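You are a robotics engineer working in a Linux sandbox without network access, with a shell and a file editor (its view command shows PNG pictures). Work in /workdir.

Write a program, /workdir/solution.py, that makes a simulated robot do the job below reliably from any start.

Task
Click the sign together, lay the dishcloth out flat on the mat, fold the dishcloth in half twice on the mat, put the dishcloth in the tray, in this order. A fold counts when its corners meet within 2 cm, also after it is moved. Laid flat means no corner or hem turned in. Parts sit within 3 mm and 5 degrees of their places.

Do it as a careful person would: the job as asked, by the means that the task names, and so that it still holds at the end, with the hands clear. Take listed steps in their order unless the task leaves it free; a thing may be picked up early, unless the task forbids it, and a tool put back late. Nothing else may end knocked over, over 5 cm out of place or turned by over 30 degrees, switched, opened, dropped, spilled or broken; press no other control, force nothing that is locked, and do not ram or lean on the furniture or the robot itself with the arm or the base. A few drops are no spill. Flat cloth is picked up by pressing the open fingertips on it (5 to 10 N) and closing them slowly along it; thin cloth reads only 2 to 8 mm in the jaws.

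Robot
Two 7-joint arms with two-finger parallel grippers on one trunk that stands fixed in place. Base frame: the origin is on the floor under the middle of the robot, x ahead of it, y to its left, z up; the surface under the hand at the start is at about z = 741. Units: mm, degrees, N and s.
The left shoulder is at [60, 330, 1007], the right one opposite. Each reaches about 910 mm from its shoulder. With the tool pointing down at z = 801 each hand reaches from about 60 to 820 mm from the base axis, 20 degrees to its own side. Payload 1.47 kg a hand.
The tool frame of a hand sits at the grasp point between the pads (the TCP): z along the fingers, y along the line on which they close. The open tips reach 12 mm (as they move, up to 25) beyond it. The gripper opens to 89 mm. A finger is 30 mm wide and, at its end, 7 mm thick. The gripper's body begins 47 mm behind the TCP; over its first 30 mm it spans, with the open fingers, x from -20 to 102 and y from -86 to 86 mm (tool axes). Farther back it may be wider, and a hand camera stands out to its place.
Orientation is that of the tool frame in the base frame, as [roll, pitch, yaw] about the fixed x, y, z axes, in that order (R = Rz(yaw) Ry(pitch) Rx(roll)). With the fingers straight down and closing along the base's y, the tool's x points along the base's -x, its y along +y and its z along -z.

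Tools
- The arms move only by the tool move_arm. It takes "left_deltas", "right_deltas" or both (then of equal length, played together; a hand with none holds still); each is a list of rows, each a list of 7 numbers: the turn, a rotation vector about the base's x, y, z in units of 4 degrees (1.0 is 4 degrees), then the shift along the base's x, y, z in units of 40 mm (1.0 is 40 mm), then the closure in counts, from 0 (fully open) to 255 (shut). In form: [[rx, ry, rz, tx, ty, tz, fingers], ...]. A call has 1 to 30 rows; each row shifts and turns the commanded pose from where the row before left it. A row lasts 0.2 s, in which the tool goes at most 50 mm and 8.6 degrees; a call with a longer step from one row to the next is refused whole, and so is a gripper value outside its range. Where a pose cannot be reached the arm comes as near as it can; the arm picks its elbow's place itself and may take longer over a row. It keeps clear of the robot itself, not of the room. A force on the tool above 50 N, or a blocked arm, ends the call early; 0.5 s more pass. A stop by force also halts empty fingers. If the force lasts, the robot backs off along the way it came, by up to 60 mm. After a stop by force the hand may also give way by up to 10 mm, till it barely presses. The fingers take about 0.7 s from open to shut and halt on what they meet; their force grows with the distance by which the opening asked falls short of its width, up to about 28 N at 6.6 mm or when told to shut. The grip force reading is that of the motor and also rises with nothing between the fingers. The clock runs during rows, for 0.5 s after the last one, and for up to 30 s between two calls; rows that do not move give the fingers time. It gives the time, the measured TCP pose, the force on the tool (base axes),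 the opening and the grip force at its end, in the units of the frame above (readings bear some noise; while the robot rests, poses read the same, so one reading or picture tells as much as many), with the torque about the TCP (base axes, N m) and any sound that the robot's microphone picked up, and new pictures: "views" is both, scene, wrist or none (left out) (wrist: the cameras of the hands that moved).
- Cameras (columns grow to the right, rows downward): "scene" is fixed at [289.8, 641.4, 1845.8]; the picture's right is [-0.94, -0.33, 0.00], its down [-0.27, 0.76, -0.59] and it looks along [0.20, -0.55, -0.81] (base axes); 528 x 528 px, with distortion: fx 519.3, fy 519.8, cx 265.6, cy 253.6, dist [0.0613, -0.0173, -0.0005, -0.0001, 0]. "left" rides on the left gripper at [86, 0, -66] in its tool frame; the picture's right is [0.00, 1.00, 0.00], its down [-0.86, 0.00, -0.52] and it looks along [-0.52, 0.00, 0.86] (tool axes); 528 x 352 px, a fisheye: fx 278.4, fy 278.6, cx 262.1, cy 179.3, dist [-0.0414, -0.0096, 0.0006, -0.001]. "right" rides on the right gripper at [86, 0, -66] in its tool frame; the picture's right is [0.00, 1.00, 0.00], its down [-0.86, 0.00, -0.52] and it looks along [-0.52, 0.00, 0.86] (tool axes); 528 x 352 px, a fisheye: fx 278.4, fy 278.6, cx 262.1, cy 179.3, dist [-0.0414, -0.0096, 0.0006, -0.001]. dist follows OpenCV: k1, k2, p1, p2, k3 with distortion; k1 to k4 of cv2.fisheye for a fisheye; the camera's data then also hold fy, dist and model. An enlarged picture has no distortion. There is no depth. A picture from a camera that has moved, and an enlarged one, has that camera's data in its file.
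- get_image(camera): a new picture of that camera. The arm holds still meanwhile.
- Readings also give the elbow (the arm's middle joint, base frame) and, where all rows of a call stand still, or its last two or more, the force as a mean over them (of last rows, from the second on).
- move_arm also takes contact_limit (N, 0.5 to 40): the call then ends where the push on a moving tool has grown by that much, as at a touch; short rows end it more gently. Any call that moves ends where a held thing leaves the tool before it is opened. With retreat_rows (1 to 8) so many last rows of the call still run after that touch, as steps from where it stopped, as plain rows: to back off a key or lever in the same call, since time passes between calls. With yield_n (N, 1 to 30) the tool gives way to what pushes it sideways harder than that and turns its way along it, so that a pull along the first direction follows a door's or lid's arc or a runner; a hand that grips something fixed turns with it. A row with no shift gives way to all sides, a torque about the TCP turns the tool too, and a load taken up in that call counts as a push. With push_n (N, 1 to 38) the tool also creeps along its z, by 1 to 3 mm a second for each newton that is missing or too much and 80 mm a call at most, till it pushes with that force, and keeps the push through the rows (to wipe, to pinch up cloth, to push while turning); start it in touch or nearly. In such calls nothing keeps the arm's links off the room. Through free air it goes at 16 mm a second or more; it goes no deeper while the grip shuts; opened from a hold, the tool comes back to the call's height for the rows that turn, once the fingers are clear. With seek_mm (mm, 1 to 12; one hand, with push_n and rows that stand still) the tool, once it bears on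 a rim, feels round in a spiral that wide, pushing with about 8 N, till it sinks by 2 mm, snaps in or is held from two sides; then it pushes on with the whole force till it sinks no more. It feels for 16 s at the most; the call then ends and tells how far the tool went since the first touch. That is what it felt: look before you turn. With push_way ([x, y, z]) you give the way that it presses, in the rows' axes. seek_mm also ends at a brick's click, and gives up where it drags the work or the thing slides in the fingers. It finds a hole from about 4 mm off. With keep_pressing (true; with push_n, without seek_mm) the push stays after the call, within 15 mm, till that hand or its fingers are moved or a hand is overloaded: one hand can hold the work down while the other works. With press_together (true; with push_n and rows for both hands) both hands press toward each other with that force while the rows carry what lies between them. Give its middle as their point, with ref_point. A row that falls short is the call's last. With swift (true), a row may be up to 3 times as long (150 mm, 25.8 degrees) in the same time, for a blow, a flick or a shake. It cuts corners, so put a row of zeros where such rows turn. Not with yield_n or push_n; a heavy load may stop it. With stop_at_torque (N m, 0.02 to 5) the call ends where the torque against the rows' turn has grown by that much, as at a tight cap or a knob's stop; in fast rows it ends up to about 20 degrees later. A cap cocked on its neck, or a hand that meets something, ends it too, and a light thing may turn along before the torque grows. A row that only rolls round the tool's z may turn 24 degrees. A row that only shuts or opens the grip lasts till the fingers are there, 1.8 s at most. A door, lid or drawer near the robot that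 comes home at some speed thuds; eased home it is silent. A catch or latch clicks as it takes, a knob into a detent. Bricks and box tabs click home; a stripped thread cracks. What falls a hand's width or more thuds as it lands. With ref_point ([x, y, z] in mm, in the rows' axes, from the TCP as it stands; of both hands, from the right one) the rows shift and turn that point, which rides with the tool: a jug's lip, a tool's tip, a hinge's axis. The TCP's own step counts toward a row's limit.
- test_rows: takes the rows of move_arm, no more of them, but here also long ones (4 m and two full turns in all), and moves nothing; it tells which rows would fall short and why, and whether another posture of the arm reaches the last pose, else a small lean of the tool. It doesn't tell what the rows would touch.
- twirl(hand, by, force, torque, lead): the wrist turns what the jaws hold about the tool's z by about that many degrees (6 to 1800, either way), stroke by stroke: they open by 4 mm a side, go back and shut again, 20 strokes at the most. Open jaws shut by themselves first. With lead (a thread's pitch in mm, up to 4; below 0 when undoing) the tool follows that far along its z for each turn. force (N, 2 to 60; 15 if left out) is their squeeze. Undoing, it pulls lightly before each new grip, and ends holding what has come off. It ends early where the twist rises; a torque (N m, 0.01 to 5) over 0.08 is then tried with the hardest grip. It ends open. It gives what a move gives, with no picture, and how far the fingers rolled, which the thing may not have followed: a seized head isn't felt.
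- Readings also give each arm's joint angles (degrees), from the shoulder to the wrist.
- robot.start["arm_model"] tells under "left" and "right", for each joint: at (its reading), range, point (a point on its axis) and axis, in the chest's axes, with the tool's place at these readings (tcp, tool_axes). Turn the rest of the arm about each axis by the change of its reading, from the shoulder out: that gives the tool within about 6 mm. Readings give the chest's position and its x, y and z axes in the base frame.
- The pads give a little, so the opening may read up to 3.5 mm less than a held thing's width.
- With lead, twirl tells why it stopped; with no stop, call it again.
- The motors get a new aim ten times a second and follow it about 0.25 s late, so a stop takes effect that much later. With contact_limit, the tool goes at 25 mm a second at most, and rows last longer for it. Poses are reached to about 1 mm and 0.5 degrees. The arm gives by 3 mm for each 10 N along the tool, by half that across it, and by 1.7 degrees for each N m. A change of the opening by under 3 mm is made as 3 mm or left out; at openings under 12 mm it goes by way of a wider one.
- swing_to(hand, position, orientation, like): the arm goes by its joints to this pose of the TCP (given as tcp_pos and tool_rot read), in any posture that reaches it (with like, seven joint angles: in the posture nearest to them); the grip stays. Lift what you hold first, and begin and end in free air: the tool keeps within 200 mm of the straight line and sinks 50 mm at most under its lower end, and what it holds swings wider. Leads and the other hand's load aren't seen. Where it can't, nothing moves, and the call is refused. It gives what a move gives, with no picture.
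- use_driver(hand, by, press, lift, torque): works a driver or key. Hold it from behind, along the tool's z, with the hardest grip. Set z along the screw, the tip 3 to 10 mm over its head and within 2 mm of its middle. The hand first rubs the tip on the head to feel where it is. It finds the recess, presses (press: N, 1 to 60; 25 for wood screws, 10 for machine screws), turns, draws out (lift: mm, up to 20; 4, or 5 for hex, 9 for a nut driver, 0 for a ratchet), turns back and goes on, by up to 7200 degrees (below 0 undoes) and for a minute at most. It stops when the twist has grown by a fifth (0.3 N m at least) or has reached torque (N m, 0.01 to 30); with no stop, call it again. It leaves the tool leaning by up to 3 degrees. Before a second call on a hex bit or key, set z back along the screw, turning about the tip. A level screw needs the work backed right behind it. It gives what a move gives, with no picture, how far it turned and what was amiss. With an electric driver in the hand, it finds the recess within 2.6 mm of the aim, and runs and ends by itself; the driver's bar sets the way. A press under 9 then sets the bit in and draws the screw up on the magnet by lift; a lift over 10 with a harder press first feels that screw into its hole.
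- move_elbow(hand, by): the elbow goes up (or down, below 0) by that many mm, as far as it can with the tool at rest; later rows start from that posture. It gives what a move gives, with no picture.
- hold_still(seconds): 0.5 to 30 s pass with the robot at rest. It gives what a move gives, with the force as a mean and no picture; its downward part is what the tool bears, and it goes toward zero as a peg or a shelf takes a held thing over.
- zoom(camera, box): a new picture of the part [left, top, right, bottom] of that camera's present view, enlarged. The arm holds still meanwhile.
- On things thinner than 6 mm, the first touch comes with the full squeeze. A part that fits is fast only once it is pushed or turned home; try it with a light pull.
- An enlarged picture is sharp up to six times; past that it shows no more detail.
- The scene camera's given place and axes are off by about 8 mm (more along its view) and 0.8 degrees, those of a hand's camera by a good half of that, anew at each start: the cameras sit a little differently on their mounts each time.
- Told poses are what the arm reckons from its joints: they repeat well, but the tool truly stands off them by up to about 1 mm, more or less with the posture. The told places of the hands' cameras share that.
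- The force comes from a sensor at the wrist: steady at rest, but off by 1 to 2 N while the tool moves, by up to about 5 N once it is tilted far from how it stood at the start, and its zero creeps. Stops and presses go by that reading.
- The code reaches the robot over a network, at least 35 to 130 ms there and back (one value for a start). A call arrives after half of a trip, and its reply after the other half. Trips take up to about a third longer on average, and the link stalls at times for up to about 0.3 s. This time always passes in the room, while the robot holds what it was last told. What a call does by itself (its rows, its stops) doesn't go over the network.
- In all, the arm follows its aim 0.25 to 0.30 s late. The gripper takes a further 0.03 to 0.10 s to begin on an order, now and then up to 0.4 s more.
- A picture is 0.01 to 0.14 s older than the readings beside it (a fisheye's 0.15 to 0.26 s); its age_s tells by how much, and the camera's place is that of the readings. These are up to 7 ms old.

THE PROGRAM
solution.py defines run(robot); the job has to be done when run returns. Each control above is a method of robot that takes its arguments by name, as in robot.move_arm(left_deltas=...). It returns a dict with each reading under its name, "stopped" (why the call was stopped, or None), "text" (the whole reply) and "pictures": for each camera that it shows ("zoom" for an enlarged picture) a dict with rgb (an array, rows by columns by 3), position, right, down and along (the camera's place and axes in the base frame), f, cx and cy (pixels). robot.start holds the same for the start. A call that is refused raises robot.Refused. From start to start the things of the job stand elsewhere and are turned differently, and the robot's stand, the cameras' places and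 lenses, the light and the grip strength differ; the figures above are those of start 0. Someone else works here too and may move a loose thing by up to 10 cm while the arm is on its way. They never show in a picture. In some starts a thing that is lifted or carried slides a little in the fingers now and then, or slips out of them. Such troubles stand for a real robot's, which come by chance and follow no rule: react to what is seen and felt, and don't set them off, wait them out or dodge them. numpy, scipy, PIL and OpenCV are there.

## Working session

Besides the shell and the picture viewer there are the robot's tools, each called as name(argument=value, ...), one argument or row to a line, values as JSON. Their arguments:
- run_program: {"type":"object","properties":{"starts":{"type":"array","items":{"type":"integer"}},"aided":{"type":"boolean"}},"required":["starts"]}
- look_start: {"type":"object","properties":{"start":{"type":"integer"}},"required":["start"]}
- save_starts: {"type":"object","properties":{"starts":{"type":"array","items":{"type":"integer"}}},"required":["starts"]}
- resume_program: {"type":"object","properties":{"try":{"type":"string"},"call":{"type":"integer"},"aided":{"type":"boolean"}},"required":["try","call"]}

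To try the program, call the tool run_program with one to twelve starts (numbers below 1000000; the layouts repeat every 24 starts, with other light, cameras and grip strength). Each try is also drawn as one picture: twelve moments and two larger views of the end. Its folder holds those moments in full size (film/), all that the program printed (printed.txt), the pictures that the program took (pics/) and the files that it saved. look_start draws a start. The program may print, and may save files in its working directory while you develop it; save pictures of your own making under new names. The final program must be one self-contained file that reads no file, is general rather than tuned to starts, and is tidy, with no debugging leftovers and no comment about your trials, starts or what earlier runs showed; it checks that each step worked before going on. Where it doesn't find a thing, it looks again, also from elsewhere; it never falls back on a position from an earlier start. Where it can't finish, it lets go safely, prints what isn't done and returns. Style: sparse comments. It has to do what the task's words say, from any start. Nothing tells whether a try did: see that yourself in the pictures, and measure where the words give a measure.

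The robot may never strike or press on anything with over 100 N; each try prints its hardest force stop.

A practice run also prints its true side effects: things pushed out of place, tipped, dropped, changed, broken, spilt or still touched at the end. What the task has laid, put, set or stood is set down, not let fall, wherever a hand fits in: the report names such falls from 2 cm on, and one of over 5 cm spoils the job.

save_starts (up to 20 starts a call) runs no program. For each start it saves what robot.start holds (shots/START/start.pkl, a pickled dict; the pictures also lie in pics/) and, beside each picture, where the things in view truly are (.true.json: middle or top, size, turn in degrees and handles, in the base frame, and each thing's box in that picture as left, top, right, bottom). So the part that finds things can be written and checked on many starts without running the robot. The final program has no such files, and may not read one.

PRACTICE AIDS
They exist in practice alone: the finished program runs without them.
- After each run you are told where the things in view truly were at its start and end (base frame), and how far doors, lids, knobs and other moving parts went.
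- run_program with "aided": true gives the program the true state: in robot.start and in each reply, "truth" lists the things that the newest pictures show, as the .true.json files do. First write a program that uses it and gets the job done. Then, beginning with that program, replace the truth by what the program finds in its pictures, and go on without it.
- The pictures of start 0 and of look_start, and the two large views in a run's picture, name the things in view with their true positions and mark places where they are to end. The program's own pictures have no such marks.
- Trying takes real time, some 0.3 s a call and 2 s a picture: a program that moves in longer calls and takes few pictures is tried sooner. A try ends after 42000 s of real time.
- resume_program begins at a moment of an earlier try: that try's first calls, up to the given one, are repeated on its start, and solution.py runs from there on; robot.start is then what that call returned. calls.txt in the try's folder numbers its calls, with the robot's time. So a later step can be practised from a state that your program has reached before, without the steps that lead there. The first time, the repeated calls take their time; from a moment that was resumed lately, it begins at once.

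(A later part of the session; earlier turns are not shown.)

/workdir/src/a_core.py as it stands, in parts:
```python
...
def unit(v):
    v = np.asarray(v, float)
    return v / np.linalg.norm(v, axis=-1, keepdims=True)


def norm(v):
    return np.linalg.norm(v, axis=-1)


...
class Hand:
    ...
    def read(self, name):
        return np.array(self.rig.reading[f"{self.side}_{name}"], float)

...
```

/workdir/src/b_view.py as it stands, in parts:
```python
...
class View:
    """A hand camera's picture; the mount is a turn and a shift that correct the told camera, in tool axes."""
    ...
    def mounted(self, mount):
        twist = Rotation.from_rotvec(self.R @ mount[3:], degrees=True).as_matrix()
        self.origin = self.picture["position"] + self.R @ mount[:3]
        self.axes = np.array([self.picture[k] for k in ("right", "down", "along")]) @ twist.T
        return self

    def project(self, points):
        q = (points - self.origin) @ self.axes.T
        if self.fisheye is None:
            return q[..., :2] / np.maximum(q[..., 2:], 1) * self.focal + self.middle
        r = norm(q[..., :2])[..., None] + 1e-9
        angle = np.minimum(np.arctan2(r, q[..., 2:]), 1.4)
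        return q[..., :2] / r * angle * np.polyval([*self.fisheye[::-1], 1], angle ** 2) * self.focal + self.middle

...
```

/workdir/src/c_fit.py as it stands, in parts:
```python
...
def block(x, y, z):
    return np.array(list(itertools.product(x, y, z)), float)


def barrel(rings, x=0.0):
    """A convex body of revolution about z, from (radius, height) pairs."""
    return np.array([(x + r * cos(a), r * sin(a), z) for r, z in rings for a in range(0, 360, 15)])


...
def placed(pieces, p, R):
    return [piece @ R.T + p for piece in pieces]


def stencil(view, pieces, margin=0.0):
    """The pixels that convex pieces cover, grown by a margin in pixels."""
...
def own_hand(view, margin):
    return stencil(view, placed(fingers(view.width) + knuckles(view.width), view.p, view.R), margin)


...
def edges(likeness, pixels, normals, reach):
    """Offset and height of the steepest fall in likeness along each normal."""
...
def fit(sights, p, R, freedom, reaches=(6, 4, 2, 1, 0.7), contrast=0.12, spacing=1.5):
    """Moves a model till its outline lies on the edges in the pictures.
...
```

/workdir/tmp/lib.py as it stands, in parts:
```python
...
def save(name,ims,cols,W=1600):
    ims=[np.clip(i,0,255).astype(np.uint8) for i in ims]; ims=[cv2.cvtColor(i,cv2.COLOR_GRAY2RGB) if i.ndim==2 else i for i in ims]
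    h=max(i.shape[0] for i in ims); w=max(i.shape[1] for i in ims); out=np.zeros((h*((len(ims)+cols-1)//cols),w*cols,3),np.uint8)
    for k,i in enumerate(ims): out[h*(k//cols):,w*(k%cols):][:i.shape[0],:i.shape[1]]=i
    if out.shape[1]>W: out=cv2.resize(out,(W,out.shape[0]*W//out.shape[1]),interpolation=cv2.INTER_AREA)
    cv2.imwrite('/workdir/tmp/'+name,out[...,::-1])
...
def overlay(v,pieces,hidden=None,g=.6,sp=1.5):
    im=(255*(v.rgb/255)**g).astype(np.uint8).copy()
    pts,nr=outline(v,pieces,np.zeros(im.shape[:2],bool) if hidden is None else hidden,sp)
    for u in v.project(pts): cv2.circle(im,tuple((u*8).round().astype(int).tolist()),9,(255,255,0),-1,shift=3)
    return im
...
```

run_program(
  starts=[79,103,127,151],
  aided=true,
)

```text
start 79: the program ran to its end; ended at 151 s after 119 calls; force stops 0; side effects: none; picture: runs/047_start79/film.png
truly, at the start (base frame, mm): card frame middle [712.0, -244.0, 768.0], turned 175.0 degrees; offer card middle [581.0, 219.0, 778.0], turned -60.0 degrees; header clip middle [592.0, 334.0, 755.0], turned -137.0 degrees; sign post middle [651.0, -147.0, 749.0], turned -98.0 degrees; sign post middle [597.0, -94.0, 749.0], turned 95.0 degrees; dishcloth middle [361.0, 337.0, 739.0], its own corners [[212.0, 542.0, 741.0], [173.0, 276.0, 679.0], [502.0, 141.0, 742.0], [592.0, 407.0, 741.0]], 100% lying open; mat top [390.0, -50.0, 741.0], turned -90.0 degrees; show tray top [499.0, -434.0, 744.0], turned -95.0 degrees; card block middle [579.0, 218.0, 750.0], turned -60.0 degrees; sign foot middle [615.0, 50.0, 752.0], turned -90.0 degrees; leaflet middle [812.0, 90.0, 873.0], turned -90.0 degrees
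truly, at the end (base frame, mm): card frame middle [712.0, -244.0, 768.0], turned 175.0 degrees; offer card middle [581.0, 219.0, 778.0], turned -60.0 degrees; header clip middle [592.0, 334.0, 755.0], turned -137.0 degrees; sign post middle [651.0, -147.0, 749.0], turned -98.0 degrees; sign post middle [597.0, -94.0, 749.0], turned 95.0 degrees; dishcloth middle [361.0, 337.0, 739.0], its own corners [[212.0, 542.0, 741.0], [173.0, 276.0, 679.0], [502.0, 141.0, 742.0], [592.0, 407.0, 741.0]], 100% lying open; mat top [390.0, -50.0, 741.0], turned -90.0 degrees; show tray top [499.0, -434.0, 744.0], turned -95.0 degrees; tray middle [499.0, -434.0, 771.0], turned -95.0 degrees
left 12
right 11

start 103: the program ran to its end; ended at 148 s after 119 calls; force stops 0; side effects: none; picture: runs/047_start103/film.png
truly, at the start (base frame, mm): card frame middle [712.0, -244.0, 768.0], turned 175.0 degrees; offer card middle [581.0, 219.0, 778.0], turned -60.0 degrees; header clip middle [592.0, 334.0, 755.0], turned -137.0 degrees; sign post middle [651.0, -147.0, 749.0], turned -98.0 degrees; sign post middle [597.0, -94.0, 749.0], turned 95.0 degrees; dishcloth middle [361.0, 337.0, 739.0], its own corners [[212.0, 542.0, 741.0], [173.0, 276.0, 679.0], [502.0, 141.0, 742.0], [592.0, 407.0, 741.0]], 100% lying open; mat top [390.0, -50.0, 741.0], turned -90.0 degrees; show tray top [499.0, -434.0, 744.0], turned -95.0 degrees; card block middle [579.0, 218.0, 750.0], turned -60.0 degrees; sign foot middle [615.0, 50.0, 752.0], turned -90.0 degrees; tray middle [499.0, -434.0, 771.0], turned -95.0 degrees; leaflet middle [812.0, 90.0, 873.0], turned -90.0 degrees
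truly, at the end (base frame, mm): card frame middle [712.0, -244.0, 768.0], turned 175.0 degrees; offer card middle [581.0, 219.0, 778.0], turned -60.0 degrees; header clip middle [592.0, 334.0, 755.0], turned -137.0 degrees; sign post middle [651.0, -147.0, 749.0], turned -98.0 degrees; sign post middle [597.0, -94.0, 749.0], turned 95.0 degrees; dishcloth middle [361.0, 337.0, 739.0], its own corners [[212.0, 542.0, 741.0], [173.0, 276.0, 679.0], [502.0, 141.0, 742.0], [592.0, 407.0, 741.0]], 100% lying open; mat top [390.0, -50.0, 741.0], turned -90.0 degrees; show tray top [499.0, -434.0, 744.0], turned -95.0 degrees; tray middle [499.0, -434.0, 771.0], turned -95.0 degrees
left 12
right 11

start 127: the program ran to its end; ended at 146 s after 120 calls; force stops 0; side effects: none; picture: runs/047_start127/film.png
truly, at the start (base frame, mm): card frame middle [712.0, -244.0, 768.0], turned 175.0 degrees; offer card middle [581.0, 219.0, 778.0], turned -60.0 degrees; header clip middle [592.0, 334.0, 755.0], turned -137.0 degrees; sign post middle [651.0, -147.0, 749.0], turned -98.0 degrees; sign post middle [597.0, -94.0, 749.0], turned 95.0 degrees; dishcloth middle [361.0, 337.0, 739.0], its own corners [[212.0, 542.0, 741.0], [173.0, 276.0, 679.0], [502.0, 141.0, 742.0], [592.0, 407.0, 741.0]], 100% lying open; mat top [390.0, -50.0, 741.0], turned -90.0 degrees; show tray top [499.0, -434.0, 744.0], turned -95.0 degrees; card block middle [579.0, 218.0, 750.0], turned -60.0 degrees; sign foot middle [615.0, 50.0, 752.0], turned -90.0 degrees; tray middle [499.0, -434.0, 771.0], turned -95.0 degrees; leaflet middle [812.0, 90.0, 873.0], turned -90.0 degrees
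truly, at the end (base frame, mm): card frame middle [712.0, -244.0, 768.0], turned 175.0 degrees; offer card middle [581.0, 219.0, 778.0], turned -60.0 degrees; header clip middle [592.0, 334.0, 755.0], turned -137.0 degrees; sign post middle [651.0, -147.0, 749.0], turned -98.0 degrees; sign post middle [597.0, -94.0, 749.0], turned 95.0 degrees; dishcloth middle [361.0, 337.0, 739.0], its own corners [[212.0, 542.0, 741.0], [173.0, 276.0, 679.0], [502.0, 141.0, 742.0], [592.0, 407.0, 741.0]], 100% lying open; mat top [390.0, -50.0, 741.0], turned -90.0 degrees; show tray top [499.0, -434.0, 744.0], turned -95.0 degrees; tray middle [499.0, -434.0, 771.0], turned -95.0 degrees
left 12
right 11

start 151: the program ran to its end; ended at 149 s after 119 calls; force stops 0; side effects: none; picture: runs/047_start151/film.png
truly, at the start (base frame, mm): card frame middle [712.0, -244.0, 768.0], turned 175.0 degrees; offer card middle [581.0, 219.0, 778.0], turned -60.0 degrees; header clip middle [592.0, 334.0, 755.0], turned -137.0 degrees; sign post middle [651.0, -147.0, 749.0], turned -98.0 degrees; sign post middle [597.0, -94.0, 749.0], turned 95.0 degrees; dishcloth middle [361.0, 337.0, 739.0], its own corners [[212.0, 542.0, 741.0], [173.0, 276.0, 679.0], [502.0, 141.0, 742.0], [592.0, 407.0, 741.0]], 100% lying open; mat top [390.0, -50.0, 741.0], turned -90.0 degrees; show tray top [499.0, -434.0, 744.0], turned -95.0 degrees; card block middle [579.0, 218.0, 750.0], turned -60.0 degrees; sign foot middle [615.0, 50.0, 752.0], turned -90.0 degrees; tray middle [499.0, -434.0, 771.0], turned -95.0 degrees
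truly, at the end (base frame, mm): card frame middle [712.0, -244.0, 768.0], turned 175.0 degrees; offer card middle [581.0, 219.0, 778.0], turned -60.0 degrees; header clip middle [592.0, 334.0, 755.0], turned -137.0 degrees; sign post middle [651.0, -147.0, 749.0], turned -98.0 degrees; sign post middle [597.0, -94.0, 749.0], turned 95.0 degrees; dishcloth middle [361.0, 337.0, 739.0], its own corners [[212.0, 542.0, 741.0], [173.0, 276.0, 679.0], [502.0, 141.0, 742.0], [592.0, 407.0, 741.0]], 100% lying open; mat top [390.0, -50.0, 741.0], turned -90.0 degrees; show tray top [499.0, -434.0, 744.0], turned -95.0 degrees; tray middle [499.0, -434.0, 771.0], turned -95.0 degrees
left 12
right 11
```

```bash
cd /workdir; cat > tmp/t.py <<'E'
exec(open('/workdir/tmp/lib.py').read())
o=pickle.load(open('runs/047_start79/out.pkl','rb')); V={k:View(*v) for k,v in o.items()}
ims=[]
F=np.array([615,50,740.])
for k,v in V.items():
    if k[1]=='foot' and k[0]=='left':
        ims.append(overlay(v,placed([block((-27.5,27.5),(-55,55),(0,15))]+[barrel([(4,15),(4,25)])+[0,s*32,0] for s in(1,-1)],F,np.eye(3)),sp=3))
save('a.png',ims,4,2000)
E
python3 tmp/t.py
```

```text
(no output)
```

View /workdir/tmp/a.png

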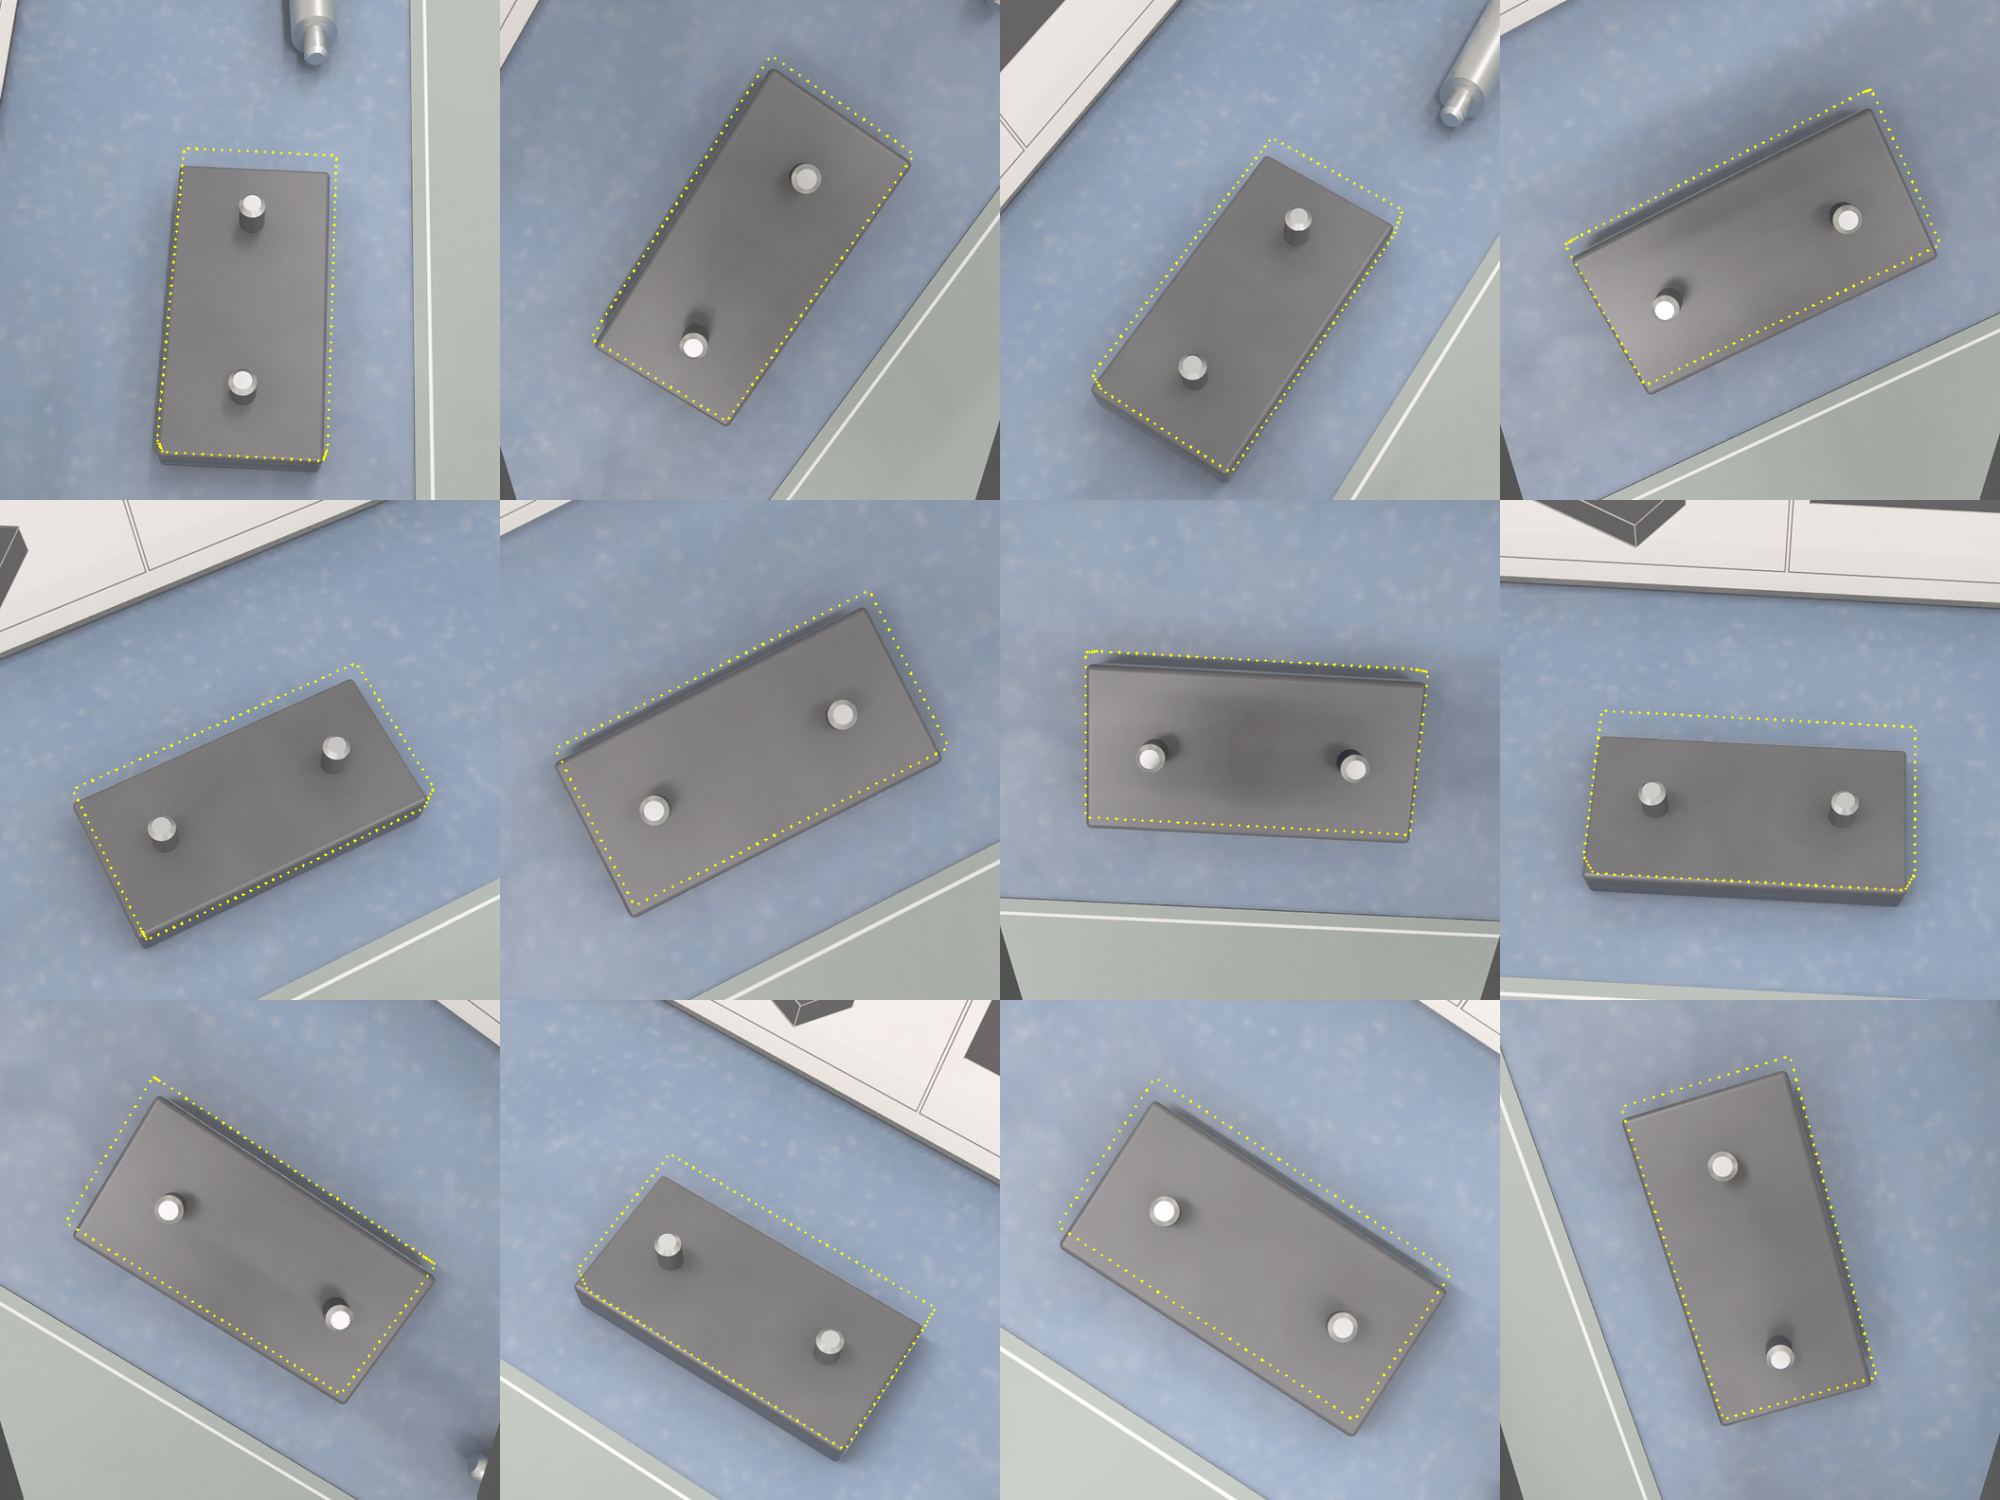

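```bash
cd /workdir; cat > tmp/cal.py <<'E'
exec(open('/workdir/tmp/lib.py').read())
F=np.array([615,50,740.])
def pegs(v):
    out=[]; g=v.rgb.mean(2)
    for s in (1,-1):
        P=F+[0,s*32,23]; u=v.project(P); r=v.focal[0]/norm(P-v.origin)
        yy,xx=np.indices(g.shape); near=np.hypot(xx-u[0],yy-u[1])<16*r
        foot=stencil(v,[block((-22,22),(-48,48),(15,25))+F],2)
        base=np.median(g[near&foot]); m=((g>base*1.55)&near&(v.rgb[...,2]<v.rgb[...,0]*1.12)).astype(np.uint8)
        n,lab,st,c=cv2.connectedComponentsWithStats(m); k=1+np.argmin([abs(np.log(st[i,4]/(50*r*r))) for i in range(1,n)])
        hull=cv2.convexHull(np.argwhere(lab==k)[:,::-1].astype(np.int32)); mm=cv2.moments(hull)
        out.append([mm['m10']/mm['m00'],mm['m01']/mm['m00'],2*np.sqrt(mm['m00']/np.pi)/r])
    return np.array(out)
cams=[]
for n in (79,103,127,151):
    o=pickle.load(open(f'runs/047_start{n}/out.pkl','rb')); V={k:View(*v) for k,v in o.items()}
    for side in ('left','right'):
        cams.append(dict(n=n,side=side,fing={k:v for k,v in V.items() if k[0]==side and k[1]=='finger'},foot=[(k,v,pegs(v)) for k,v in V.items() if k[0]==side and k[1]=='foot']))
if __name__=='__main__':
  for free in (0,1,2):
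    print('free',free)
    for c in cams:
        def res(x,raw=False):
            out=[]
            for k,v,pg in c['foot']:
                v.mounted(x[:6]); P=F+[x[6],x[7],23+x[8]]+np.array([[0,32+x[9],0],[0,-32-x[9],0]])
                u=(v.project(P)-v.middle)*(1+x[10]/100)+v.middle
                out.append((u-pg[:,:2])*(norm(P-v.origin)/v.focal[0])[:,None])
            if raw: return np.array(out)
            return np.r_[np.ravel(out)/.3,x[:3]/5,x[3:6]/.5,x[6:9]/(.01 if free==0 else 2),x[9]/(.01 if free==0 else 1),x[10]/(1 if free==2 else .001)]
        x=least_squares(res,np.zeros(11),loss='soft_l1').x; r=res(x,True)
        print(c['n'],c['side'][0],x,'rms',r.std().round(2),'diff',(r[:,0]-r[:,1]).std().round(2),'dia',np.mean([pg[:,2] for *_,pg in c['foot']]).round(1))
E
python3 tmp/cal.py
```

```text
free 0
79 l [ 2.4  -1.19  2.38 -0.78  0.38  0.47 -0.   -0.   -0.    0.   -0.  ] rms 0.91 diff 0.55 dia 7.7
79 r [-1.63  2.01  4.44  0.02 -0.34 -0.41 -0.   -0.   -0.    0.   -0.  ] rms 0.88 diff 0.45 dia 7.8
103 l [ 1.74  1.72  1.11 -0.66  0.43  0.2   0.    0.   -0.    0.   -0.  ] rms 0.52 diff 0.39 dia 7.9
103 r [ 1.41  3.4   1.73  0.13 -0.85 -0.38 -0.    0.   -0.   -0.   -0.  ] rms 0.71 diff 0.42 dia 7.7
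127 l [  7.25  -2.62 -11.67   0.56  -0.11  -0.72  -0.01   0.    -0.     0.    -0.  ] rms 0.95 diff 0.39 dia 7.2
127 r [-2.16 -3.62 -1.72 -0.53  0.13 -0.03 -0.    0.   -0.    0.   -0.  ] rms 0.68 diff 0.45 dia 7.9
151 l [ 2.96  3.25 -8.14  0.63  0.1   0.17 -0.01  0.   -0.    0.   -0.  ] rms 1.15 diff 0.63 dia 7.7
151 r [ 3.83 -0.58 -2.91 -0.01  0.32  0.09 -0.   -0.   -0.    0.   -0.  ] rms 0.83 diff 0.42 dia 7.8
free 1
79 l [ 1.82 -1.12  4.29 -0.84  0.19  0.28 -0.34 -0.66 -2.45  0.17 -0.  ] rms 0.81 diff 0.51 dia 7.7
79 r [-2.41  2.1   6.39  0.11 -0.45 -0.48 -0.26  0.15 -1.82  0.12 -0.  ] rms 0.8 diff 0.43 dia 7.8
103 l [ 1.01  1.71  3.88 -0.62  0.3   0.15  0.26  0.1  -1.59 -0.02 -0.  ] rms 0.45 diff 0.29 dia 7.9
103 r [ 1.35  3.34  1.87  0.3  -0.93 -0.42 -0.36  0.81 -0.93  0.07 -0.  ] rms 0.61 diff 0.48 dia 7.7
127 l [ 2.93 -2.63 -1.72  0.27 -0.55 -0.36 -1.26 -0.31 -6.16 -0.47 -0.  ] rms 0.56 diff 0.33 dia 7.2
127 r [-3.01 -3.27  1.56 -0.43 -0.11 -0.02 -0.17  0.08 -2.35  0.07 -0.  ] rms 0.59 diff 0.34 dia 7.9
151 l [ 0.5   2.16 -3.92  0.36 -0.11  0.38 -1.38  0.57 -2.82 -0.   -0.  ] rms 0.8 diff 0.34 dia 7.7
151 r [ 2.81 -0.02 -1.21  0.12  0.11 -0.15 -1.15 -0.65 -1.1  -0.06 -0.  ] rms 0.5 diff 0.45 dia 7.8
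free 2
79 l [ 1.48 -1.08  4.63 -0.83  0.21  0.28 -0.36 -0.66 -2.07  0.24 -0.59] rms 0.81 diff 0.51 dia 7.7
79 r [-2.83  2.12  6.54  0.11 -0.4  -0.48 -0.27  0.16 -1.11  0.26 -0.91] rms 0.79 diff 0.44 dia 7.8
103 l [ 0.7   1.73  3.98 -0.62  0.34  0.15  0.26  0.1  -1.05  0.09 -0.67] rms 0.45 diff 0.29 dia 7.9
103 r [ 1.1   3.32  2.13  0.29 -0.92 -0.42 -0.36  0.8  -0.68  0.11 -0.4 ] rms 0.61 diff 0.47 dia 7.7
127 l [ 2.49 -2.63 -2.19  0.27 -0.46 -0.36 -1.28 -0.32 -4.68 -0.2  -1.4 ] rms 0.55 diff 0.32 dia 7.2
127 r [-3.54 -3.25  1.69 -0.43 -0.05 -0.02 -0.19  0.08 -1.48  0.22 -1.04] rms 0.59 diff 0.33 dia 7.9
151 l [ 0.1   2.15 -3.8   0.35 -0.07  0.38 -1.39  0.56 -2.12  0.13 -0.82] rms 0.8 diff 0.35 dia 7.7
151 r [ 2.46 -0.05 -0.88  0.12  0.12 -0.15 -1.16 -0.65 -0.76  0.01 -0.56] rms 0.5 diff 0.45 dia 7.8
```

```bash
cd /workdir; cat > tmp/t.py <<'E'
exec(open('/workdir/tmp/lib.py').read())
ims=[]
for n,k in ((79,('left','foot',30,70)),(127,('left','foot',0,20)),(151,('right','foot',0,70))):
    o=pickle.load(open(f'runs/047_start{n}/out.pkl','rb')); V={k:View(*v) for k,v in o.items()}
    v=V[k]; l=np.log(cv2.GaussianBlur(v.rgb,(0,0),.7)+4)
    ims+= [255*(v.rgb/255)**.6, 128+300*(l[...,0]-l[...,2]), 128+150*(l[...,2]-np.median(l[...,2]))]
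save('a.png',ims,3,1600)
E
python3 tmp/t.py
```

```text
Traceback (most recent call last):
  File "/workdir/tmp/t.py", line 5, in <module>
    v=V[k]; l=np.log(cv2.GaussianBlur(v.rgb,(0,0),.7)+4)
      ~^^^
KeyError: ('left', 'foot', 30, 70)
```

View /workdir/tmp/a.png

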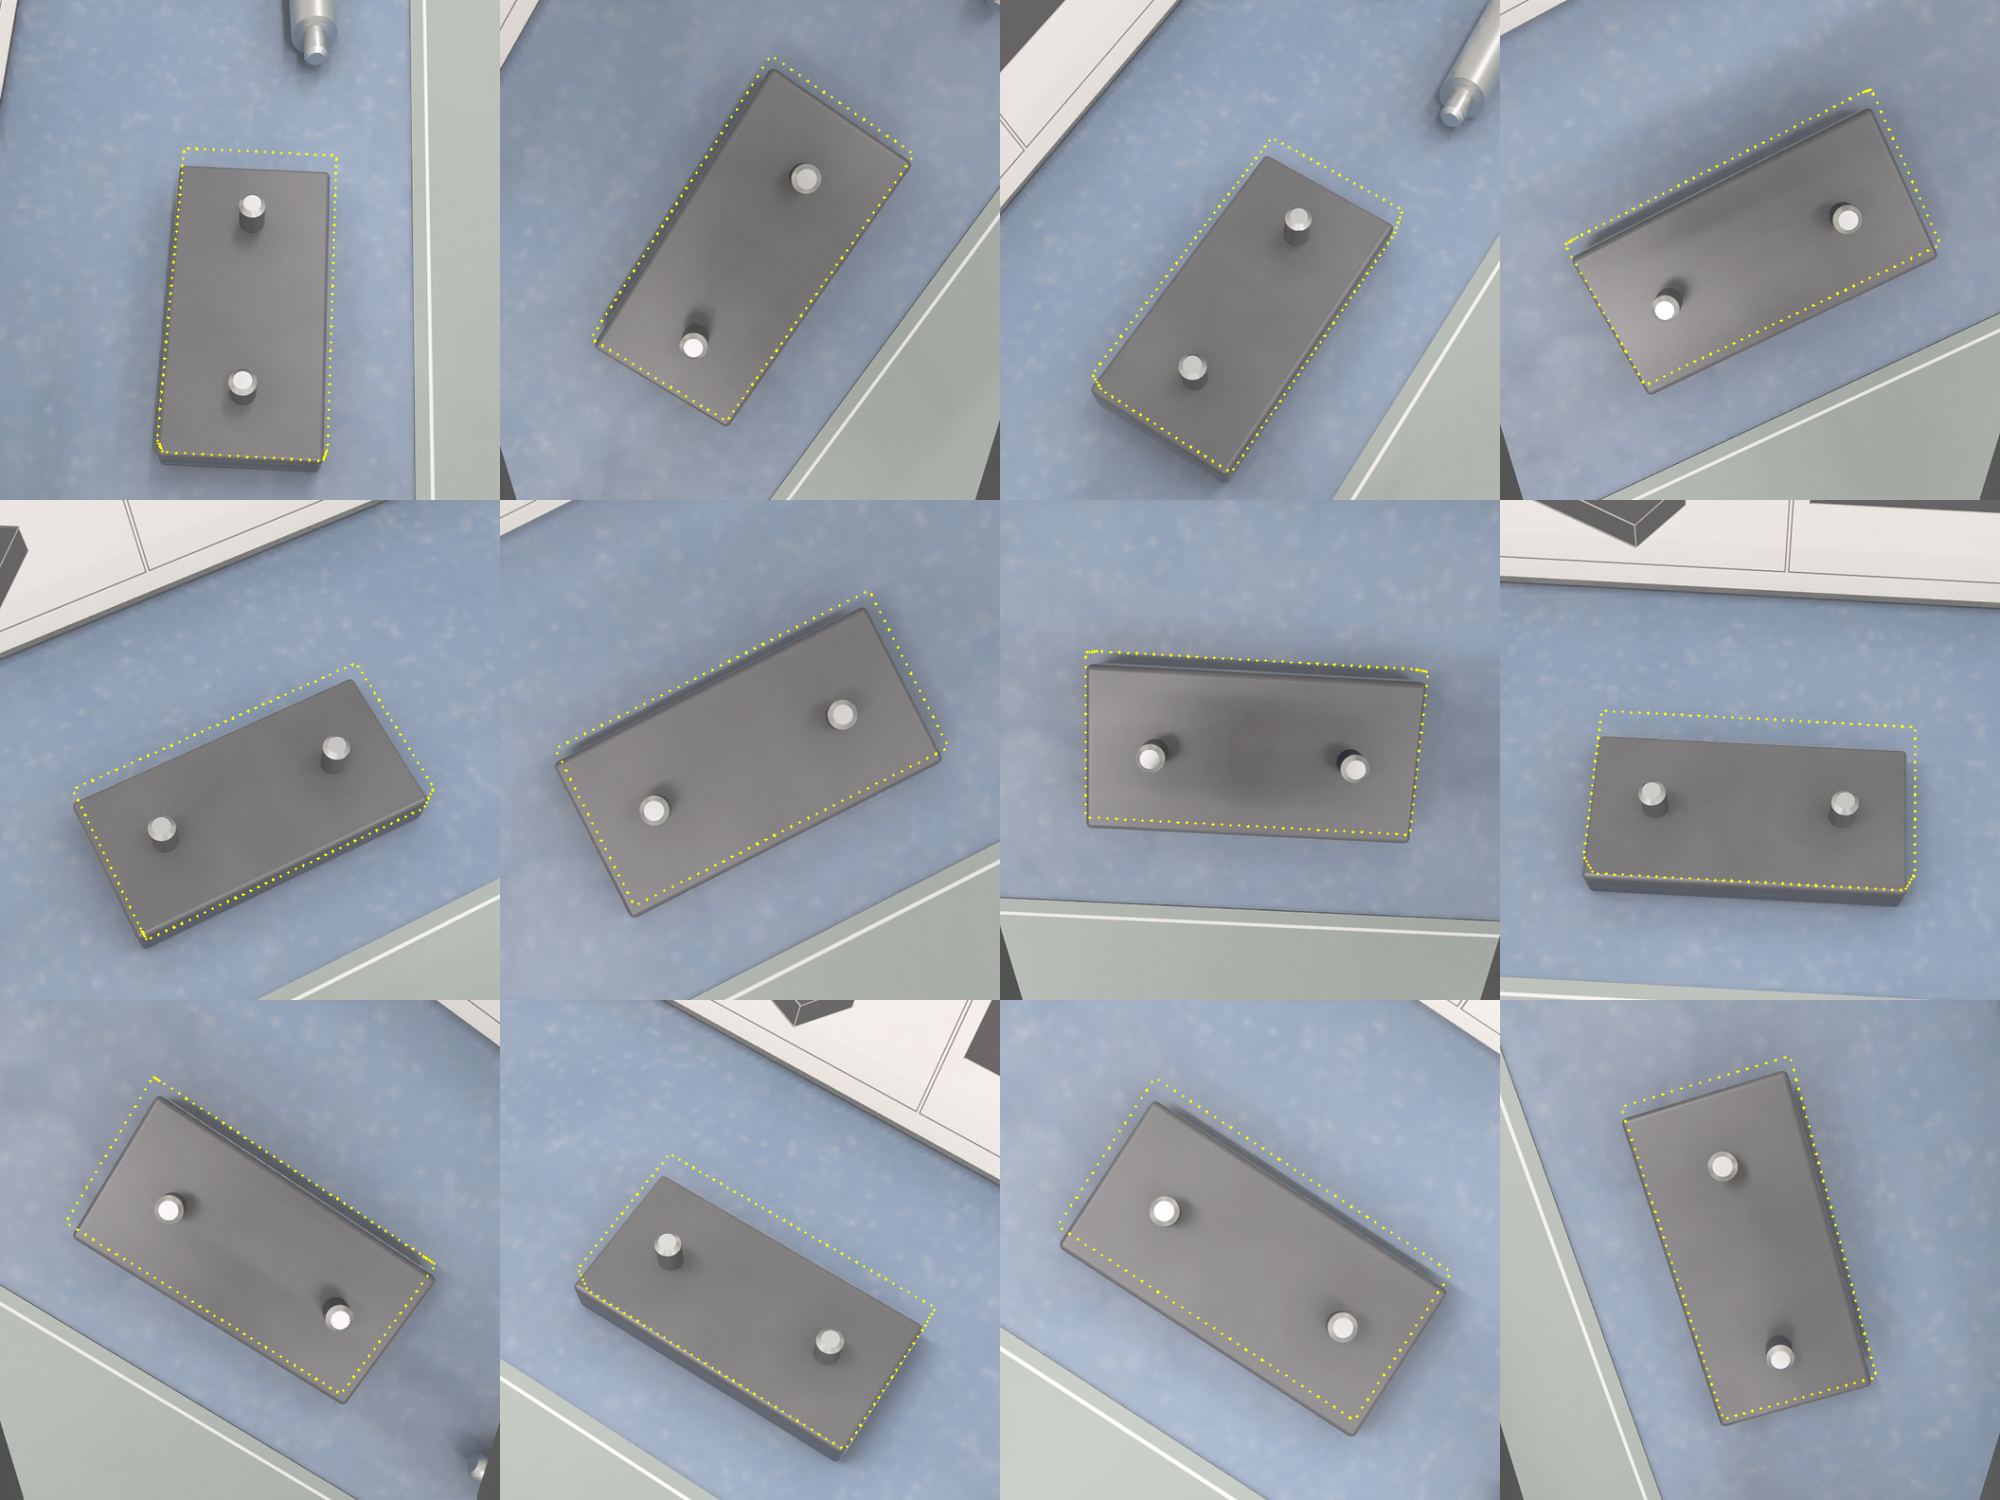

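```bash
cd /workdir; cat > tmp/t.py <<'E'
exec(open('/workdir/tmp/lib.py').read())
ims=[]
for n,k in ((79,('left','foot',0,70)),(127,('left','foot',0,20))):
    o=pickle.load(open(f'runs/047_start{n}/out.pkl','rb')); V={k:View(*v) for k,v in o.items()}
    v=V[k]; l=np.log(cv2.GaussianBlur(v.rgb,(0,0),.7)+4)
    ims+= [255*(v.rgb/255)**.6, 128+300*(l[...,0]-l[...,2]), 128+150*(l[...,2]-np.median(l[...,2]))]
save('a.png',ims,3,1600)
E
rm tmp/a.png; python3 tmp/t.py
```

```text
Traceback (most recent call last):
  File "/workdir/tmp/t.py", line 5, in <module>
    v=V[k]; l=np.log(cv2.GaussianBlur(v.rgb,(0,0),.7)+4)
      ~^^^
KeyError: ('left', 'foot', 0, 70)
```

View /workdir/tmp/a.png

```text
The path /workdir/tmp/a.png does not exist. Please provide a valid path.
```

```bash
cd /workdir; sed -i "s/('left','foot',0,70)/('left','foot',30,45)/" tmp/t.py; python3 -c "
import pickle; print(list(pickle.load(open('runs/047_start79/out.pkl','rb'))))"; python3 tmp/t.py
```

```text
[('left', 'finger', 89, 1, 0), ('left', 'finger', 89, -1, 0), ('left', 'finger', 60, 0, 0), ('left', 'finger', 30, 0, 0), ('left', 'finger', 0, 0, 0), ('left', 'finger', 89, 1, 1), ('left', 'finger', 89, -1, 1), ('left', 'finger', 60, 0, 1), ('left', 'finger', 30, 0, 1), ('left', 'finger', 0, 0, 1), ('left', 'foot', -60, 45), ('left', 'foot', -30, 20), ('left', 'foot', -30, 45), ('left', 'foot', 0, 20), ('left', 'foot', 0, 45), ('left', 'foot', 0, 31), ('left', 'foot', 30, 20), ('left', 'foot', 30, 45), ('left', 'foot', 60, 20), ('left', 'foot', 60, 45), ('left', 'foot', 60, 31), ('left', 'foot', 100, 20), ('right', 'finger', 89, 1, 0), ('right', 'finger', 89, -1, 0), ('right', 'finger', 60, 0, 0), ('right', 'finger', 30, 0, 0), ('right', 'finger', 0, 0, 0), ('right', 'finger', 89, 1, 1), ('right',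 'finger', 89, -1, 1), ('right', 'finger', 60, 0, 1), ('right', 'finger', 30, 0, 1), ('right', 'finger', 0, 0, 1), ('right', 'foot', -100, 20), ('right', 'foot', -60, 20), ('right', 'foot', -60, 45), ('right', 'foot', -60, 31), ('right', 'foot', -30, 20), ('right', 'foot', -30, 45), ('right', 'foot', 0, 20), ('right', 'foot', 0, 45), ('right', 'foot', 0, 31), ('right', 'foot', 30, 20), ('right', 'foot', 30, 45)]
```

View /workdir/tmp/a.png

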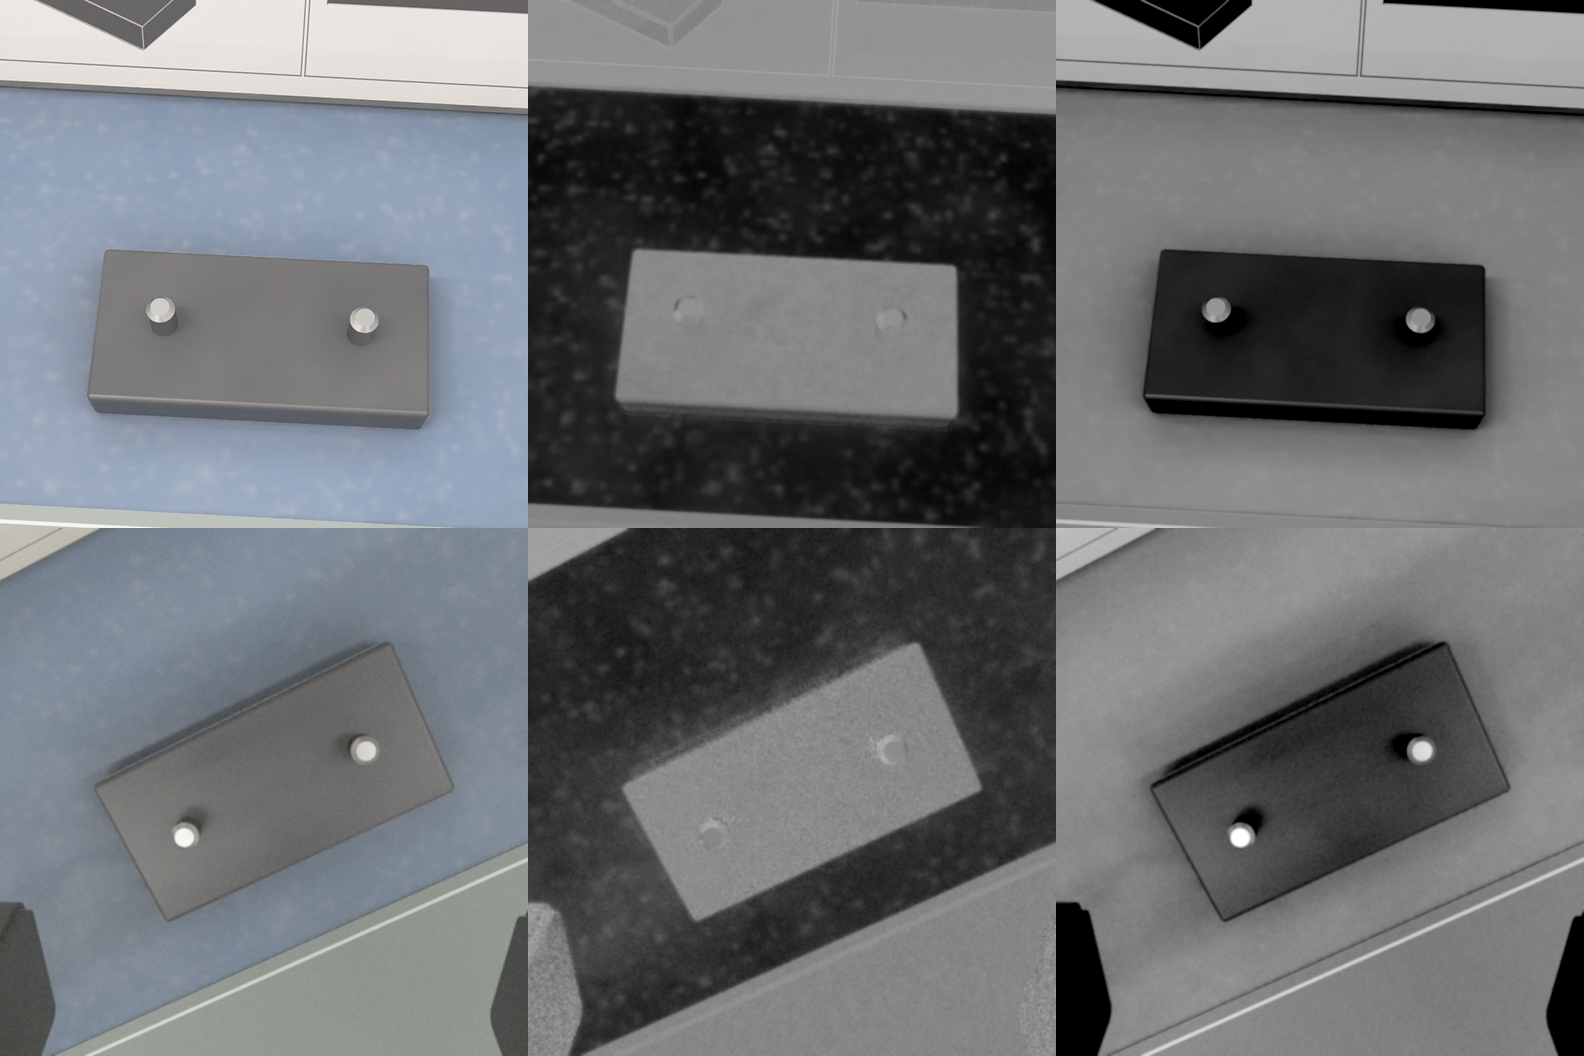

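```bash
cd /workdir; cat > tmp/cal.py <<'E'
exec(open('/workdir/tmp/lib.py').read())
F=np.array([615,50,740.])
def warm(v):
    l=np.log(cv2.GaussianBlur(v.rgb,(0,0),.7)+4); return l[...,0]-l[...,2]
def rect(a,b,z): return np.array([[a,b,z],[a,-b,z],[-a,-b,z],[-a,b,z]])
def corners(v):
    w=warm(v); hid=own_hand(v,25)
    p,R,s=fit([(v,w,hid,[rect(27,54.5,0)])],F+[0,0,14],np.eye(3),[6,6,6,.5,.5,1],(12,8,5,3,2,1),.12,2)
    c=v.project(rect(27,54.5,0)@R.T+p)
    for it in range(2):
        L=[]
        for i in range(4):
            a,b=c[i],c[(i+1)%4]; px=a+(b-a)*np.linspace(.08,.92,40)[:,None]; n=unit((b-a)[::-1]*[1,-1]); n*=np.sign(n@(a-c.mean(0)))
            off,h=edges(w,px,np.tile(n,(40,1)),4); q=(px+n*off[:,None]).astype(np.float32)
            vx,vy,x0,y0=cv2.fitLine(q,cv2.DIST_HUBER,0.3,.01,.01).ravel(); L.append([vy,-vx,-vy*x0+vx*y0])
        h=np.array([np.cross(L[i-1],L[i]) for i in range(4)]); c=h[:,:2]/h[:,2:]
    return c,s
cams=[]
for n in (79,103,127,151):
    o=pickle.load(open(f'runs/047_start{n}/out.pkl','rb')); V={k:View(*v) for k,v in o.items()}
    for side in ('left','right'):
        cams.append(dict(n=n,side=side,fing={k:v for k,v in V.items() if k[0]==side and k[1]=='finger'},foot=[(k,v,*corners(v)) for k,v in V.items() if k[0]==side and k[1]=='foot']))
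        c=cams[-1]; c['foot']=[f[:3] for f in c['foot'] if f[3]>.7]
if __name__=='__main__':
  for free in (1,2):
    print('free',free)
    for c in cams:
        def res(x,raw=False):
            out=[]
            for k,v,pg in c['foot']:
                v.mounted(x[:6]); P=F+[x[6],x[7],0]+rect(27+x[9],54.5+x[9],14+x[8])
                u=(v.project(P)-v.middle)*(1+x[10]/100)+v.middle
                out.append((u-pg)*(norm(P-v.origin)/v.focal[0])[:,None])
            out=np.array(out)
            if raw: return out
            m=out.mean(1,keepdims=True)
            return np.r_[np.ravel(m)/.4,np.ravel(out-m)/.15,x[:3]/5,x[3:6]/.5,x[6:9]/(.01 if free==0 else 2),x[9]/(.01 if free==0 else 1),x[10]/(1 if free==2 else .001)]
        x=least_squares(res,np.zeros(11),loss='soft_l1').x; r=res(x,True)
        print(c['n'],c['side'][0],len(r),x,'rms',r.mean(1).std(0).round(2),'diff',(r-r.mean(1,keepdims=True)).std().round(2))
        if free==1 and c['n']==79: print([(k[2:],m.round(1).tolist()) for (k,_,_),m in zip(c['foot'],r.mean(1))])
E
python3 tmp/cal.py
```

```text
free 1
79 l 12 [ 2.3  -0.48  5.44 -0.44  0.05 -0.04  0.17 -0.87 -3.82  0.3   0.  ] rms [0.97 0.85] diff 0.22
[((-60, 45), [0.0, -0.2]), ((-30, 20), [-0.8, 0.4]), ((-30, 45), [0.7, -0.1]), ((0, 20), [-1.0, -1.0]), ((0, 45), [0.3, 1.0]), ((0, 31), [-0.1, 0.1]), ((30, 20), [-0.1, 0.5]), ((30, 45), [1.3, -1.9]), ((60, 20), [-1.5, -0.3]), ((60, 45), [2.1, 0.1]), ((60, 31), [-0.8, -0.8]), ((100, 20), [0.2, 1.4])]
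79 r 11 [-2.18  2.19  5.13  0.1  -0.34 -0.41 -0.34 -0.22 -2.04  0.33  0.  ] rms [0.57 1.02] diff 0.39
[((-100, 20), [0.2, -0.2]), ((-60, 20), [-0.3, 0.6]), ((-60, 45), [-1.4, -2.4]), ((-60, 31), [0.4, 0.1]), ((-30, 20), [-0.1, 1.1]), ((-30, 45), [0.2, 0.2]), ((0, 20), [1.0, -2.0]), ((0, 45), [0.0, -0.7]), ((0, 31), [-0.4, 0.0]), ((30, 20), [-0.5, 0.0]), ((30, 45), [0.2, 0.4])]
103 l 12 [ 1.41  1.71  4.77 -0.6   0.13  0.07  0.57 -0.33 -3.68  0.23 -0.  ] rms [0.44 0.52] diff 0.18
103 r 11 [ 1.71  3.38  1.44  0.07 -0.98 -0.3  -0.32 -0.29 -1.5   0.28  0.  ] rms [0.44 0.84] diff 0.32
127 l 11 [ 4.91 -2.49 -8.61  0.41 -0.17 -0.52 -0.95 -0.33 -4.83  0.38 -0.  ] rms [0.35 0.77] diff 0.18
127 r 11 [-4.4  -4.1   2.96 -0.53  0.09 -0.34  0.1  -0.06 -4.07  0.35 -0.  ] rms [0.66 0.74] diff 0.18
151 l 12 [ 1.2   2.35 -4.47  0.45 -0.13  0.42 -1.14  0.6  -3.43  0.41 -0.  ] rms [0.24 1.08] diff 0.27
151 r 11 [ 2.27 -1.33 -4.01 -0.26  0.54 -0.05 -1.28 -0.85 -1.03  0.43 -0.  ] rms [0.52 0.66] diff 0.27
free 2
79 l 12 [ 2.5  -0.46  4.98 -0.44  0.08 -0.04  0.21 -0.87 -3.98  0.26  0.36] rms [0.98 0.85] diff 0.21
79 r 11 [-1.68  2.23  4.21  0.1  -0.31 -0.4  -0.26 -0.23 -2.48  0.25  0.82] rms [0.58 1.02] diff 0.38
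103 l 12 [ 1.31  1.68  5.02 -0.6   0.12  0.06  0.56 -0.33 -3.61  0.26 -0.21] rms [0.44 0.53] diff 0.18
103 r 11 [ 2.04  3.46  0.73  0.1  -0.94 -0.28 -0.26 -0.26 -1.8   0.22  0.61] rms [0.43 0.84] diff 0.31
127 l 11 [ 4.62 -2.49 -8.12  0.41 -0.17 -0.52 -0.96 -0.34 -4.69  0.41 -0.33] rms [0.35 0.77] diff 0.18
127 r 11 [-4.63 -4.1   3.36 -0.53  0.07 -0.34  0.06 -0.05 -3.91  0.38 -0.34] rms [0.65 0.73] diff 0.18
151 l 12 [ 1.19  2.35 -4.44  0.45 -0.14  0.42 -1.14  0.6  -3.42  0.41 -0.02] rms [0.24 1.08] diff 0.27
151 r 11 [ 2.22 -1.34 -3.94 -0.26  0.54 -0.05 -1.29 -0.84 -1.02  0.44 -0.05] rms [0.52 0.66] diff 0.27
```

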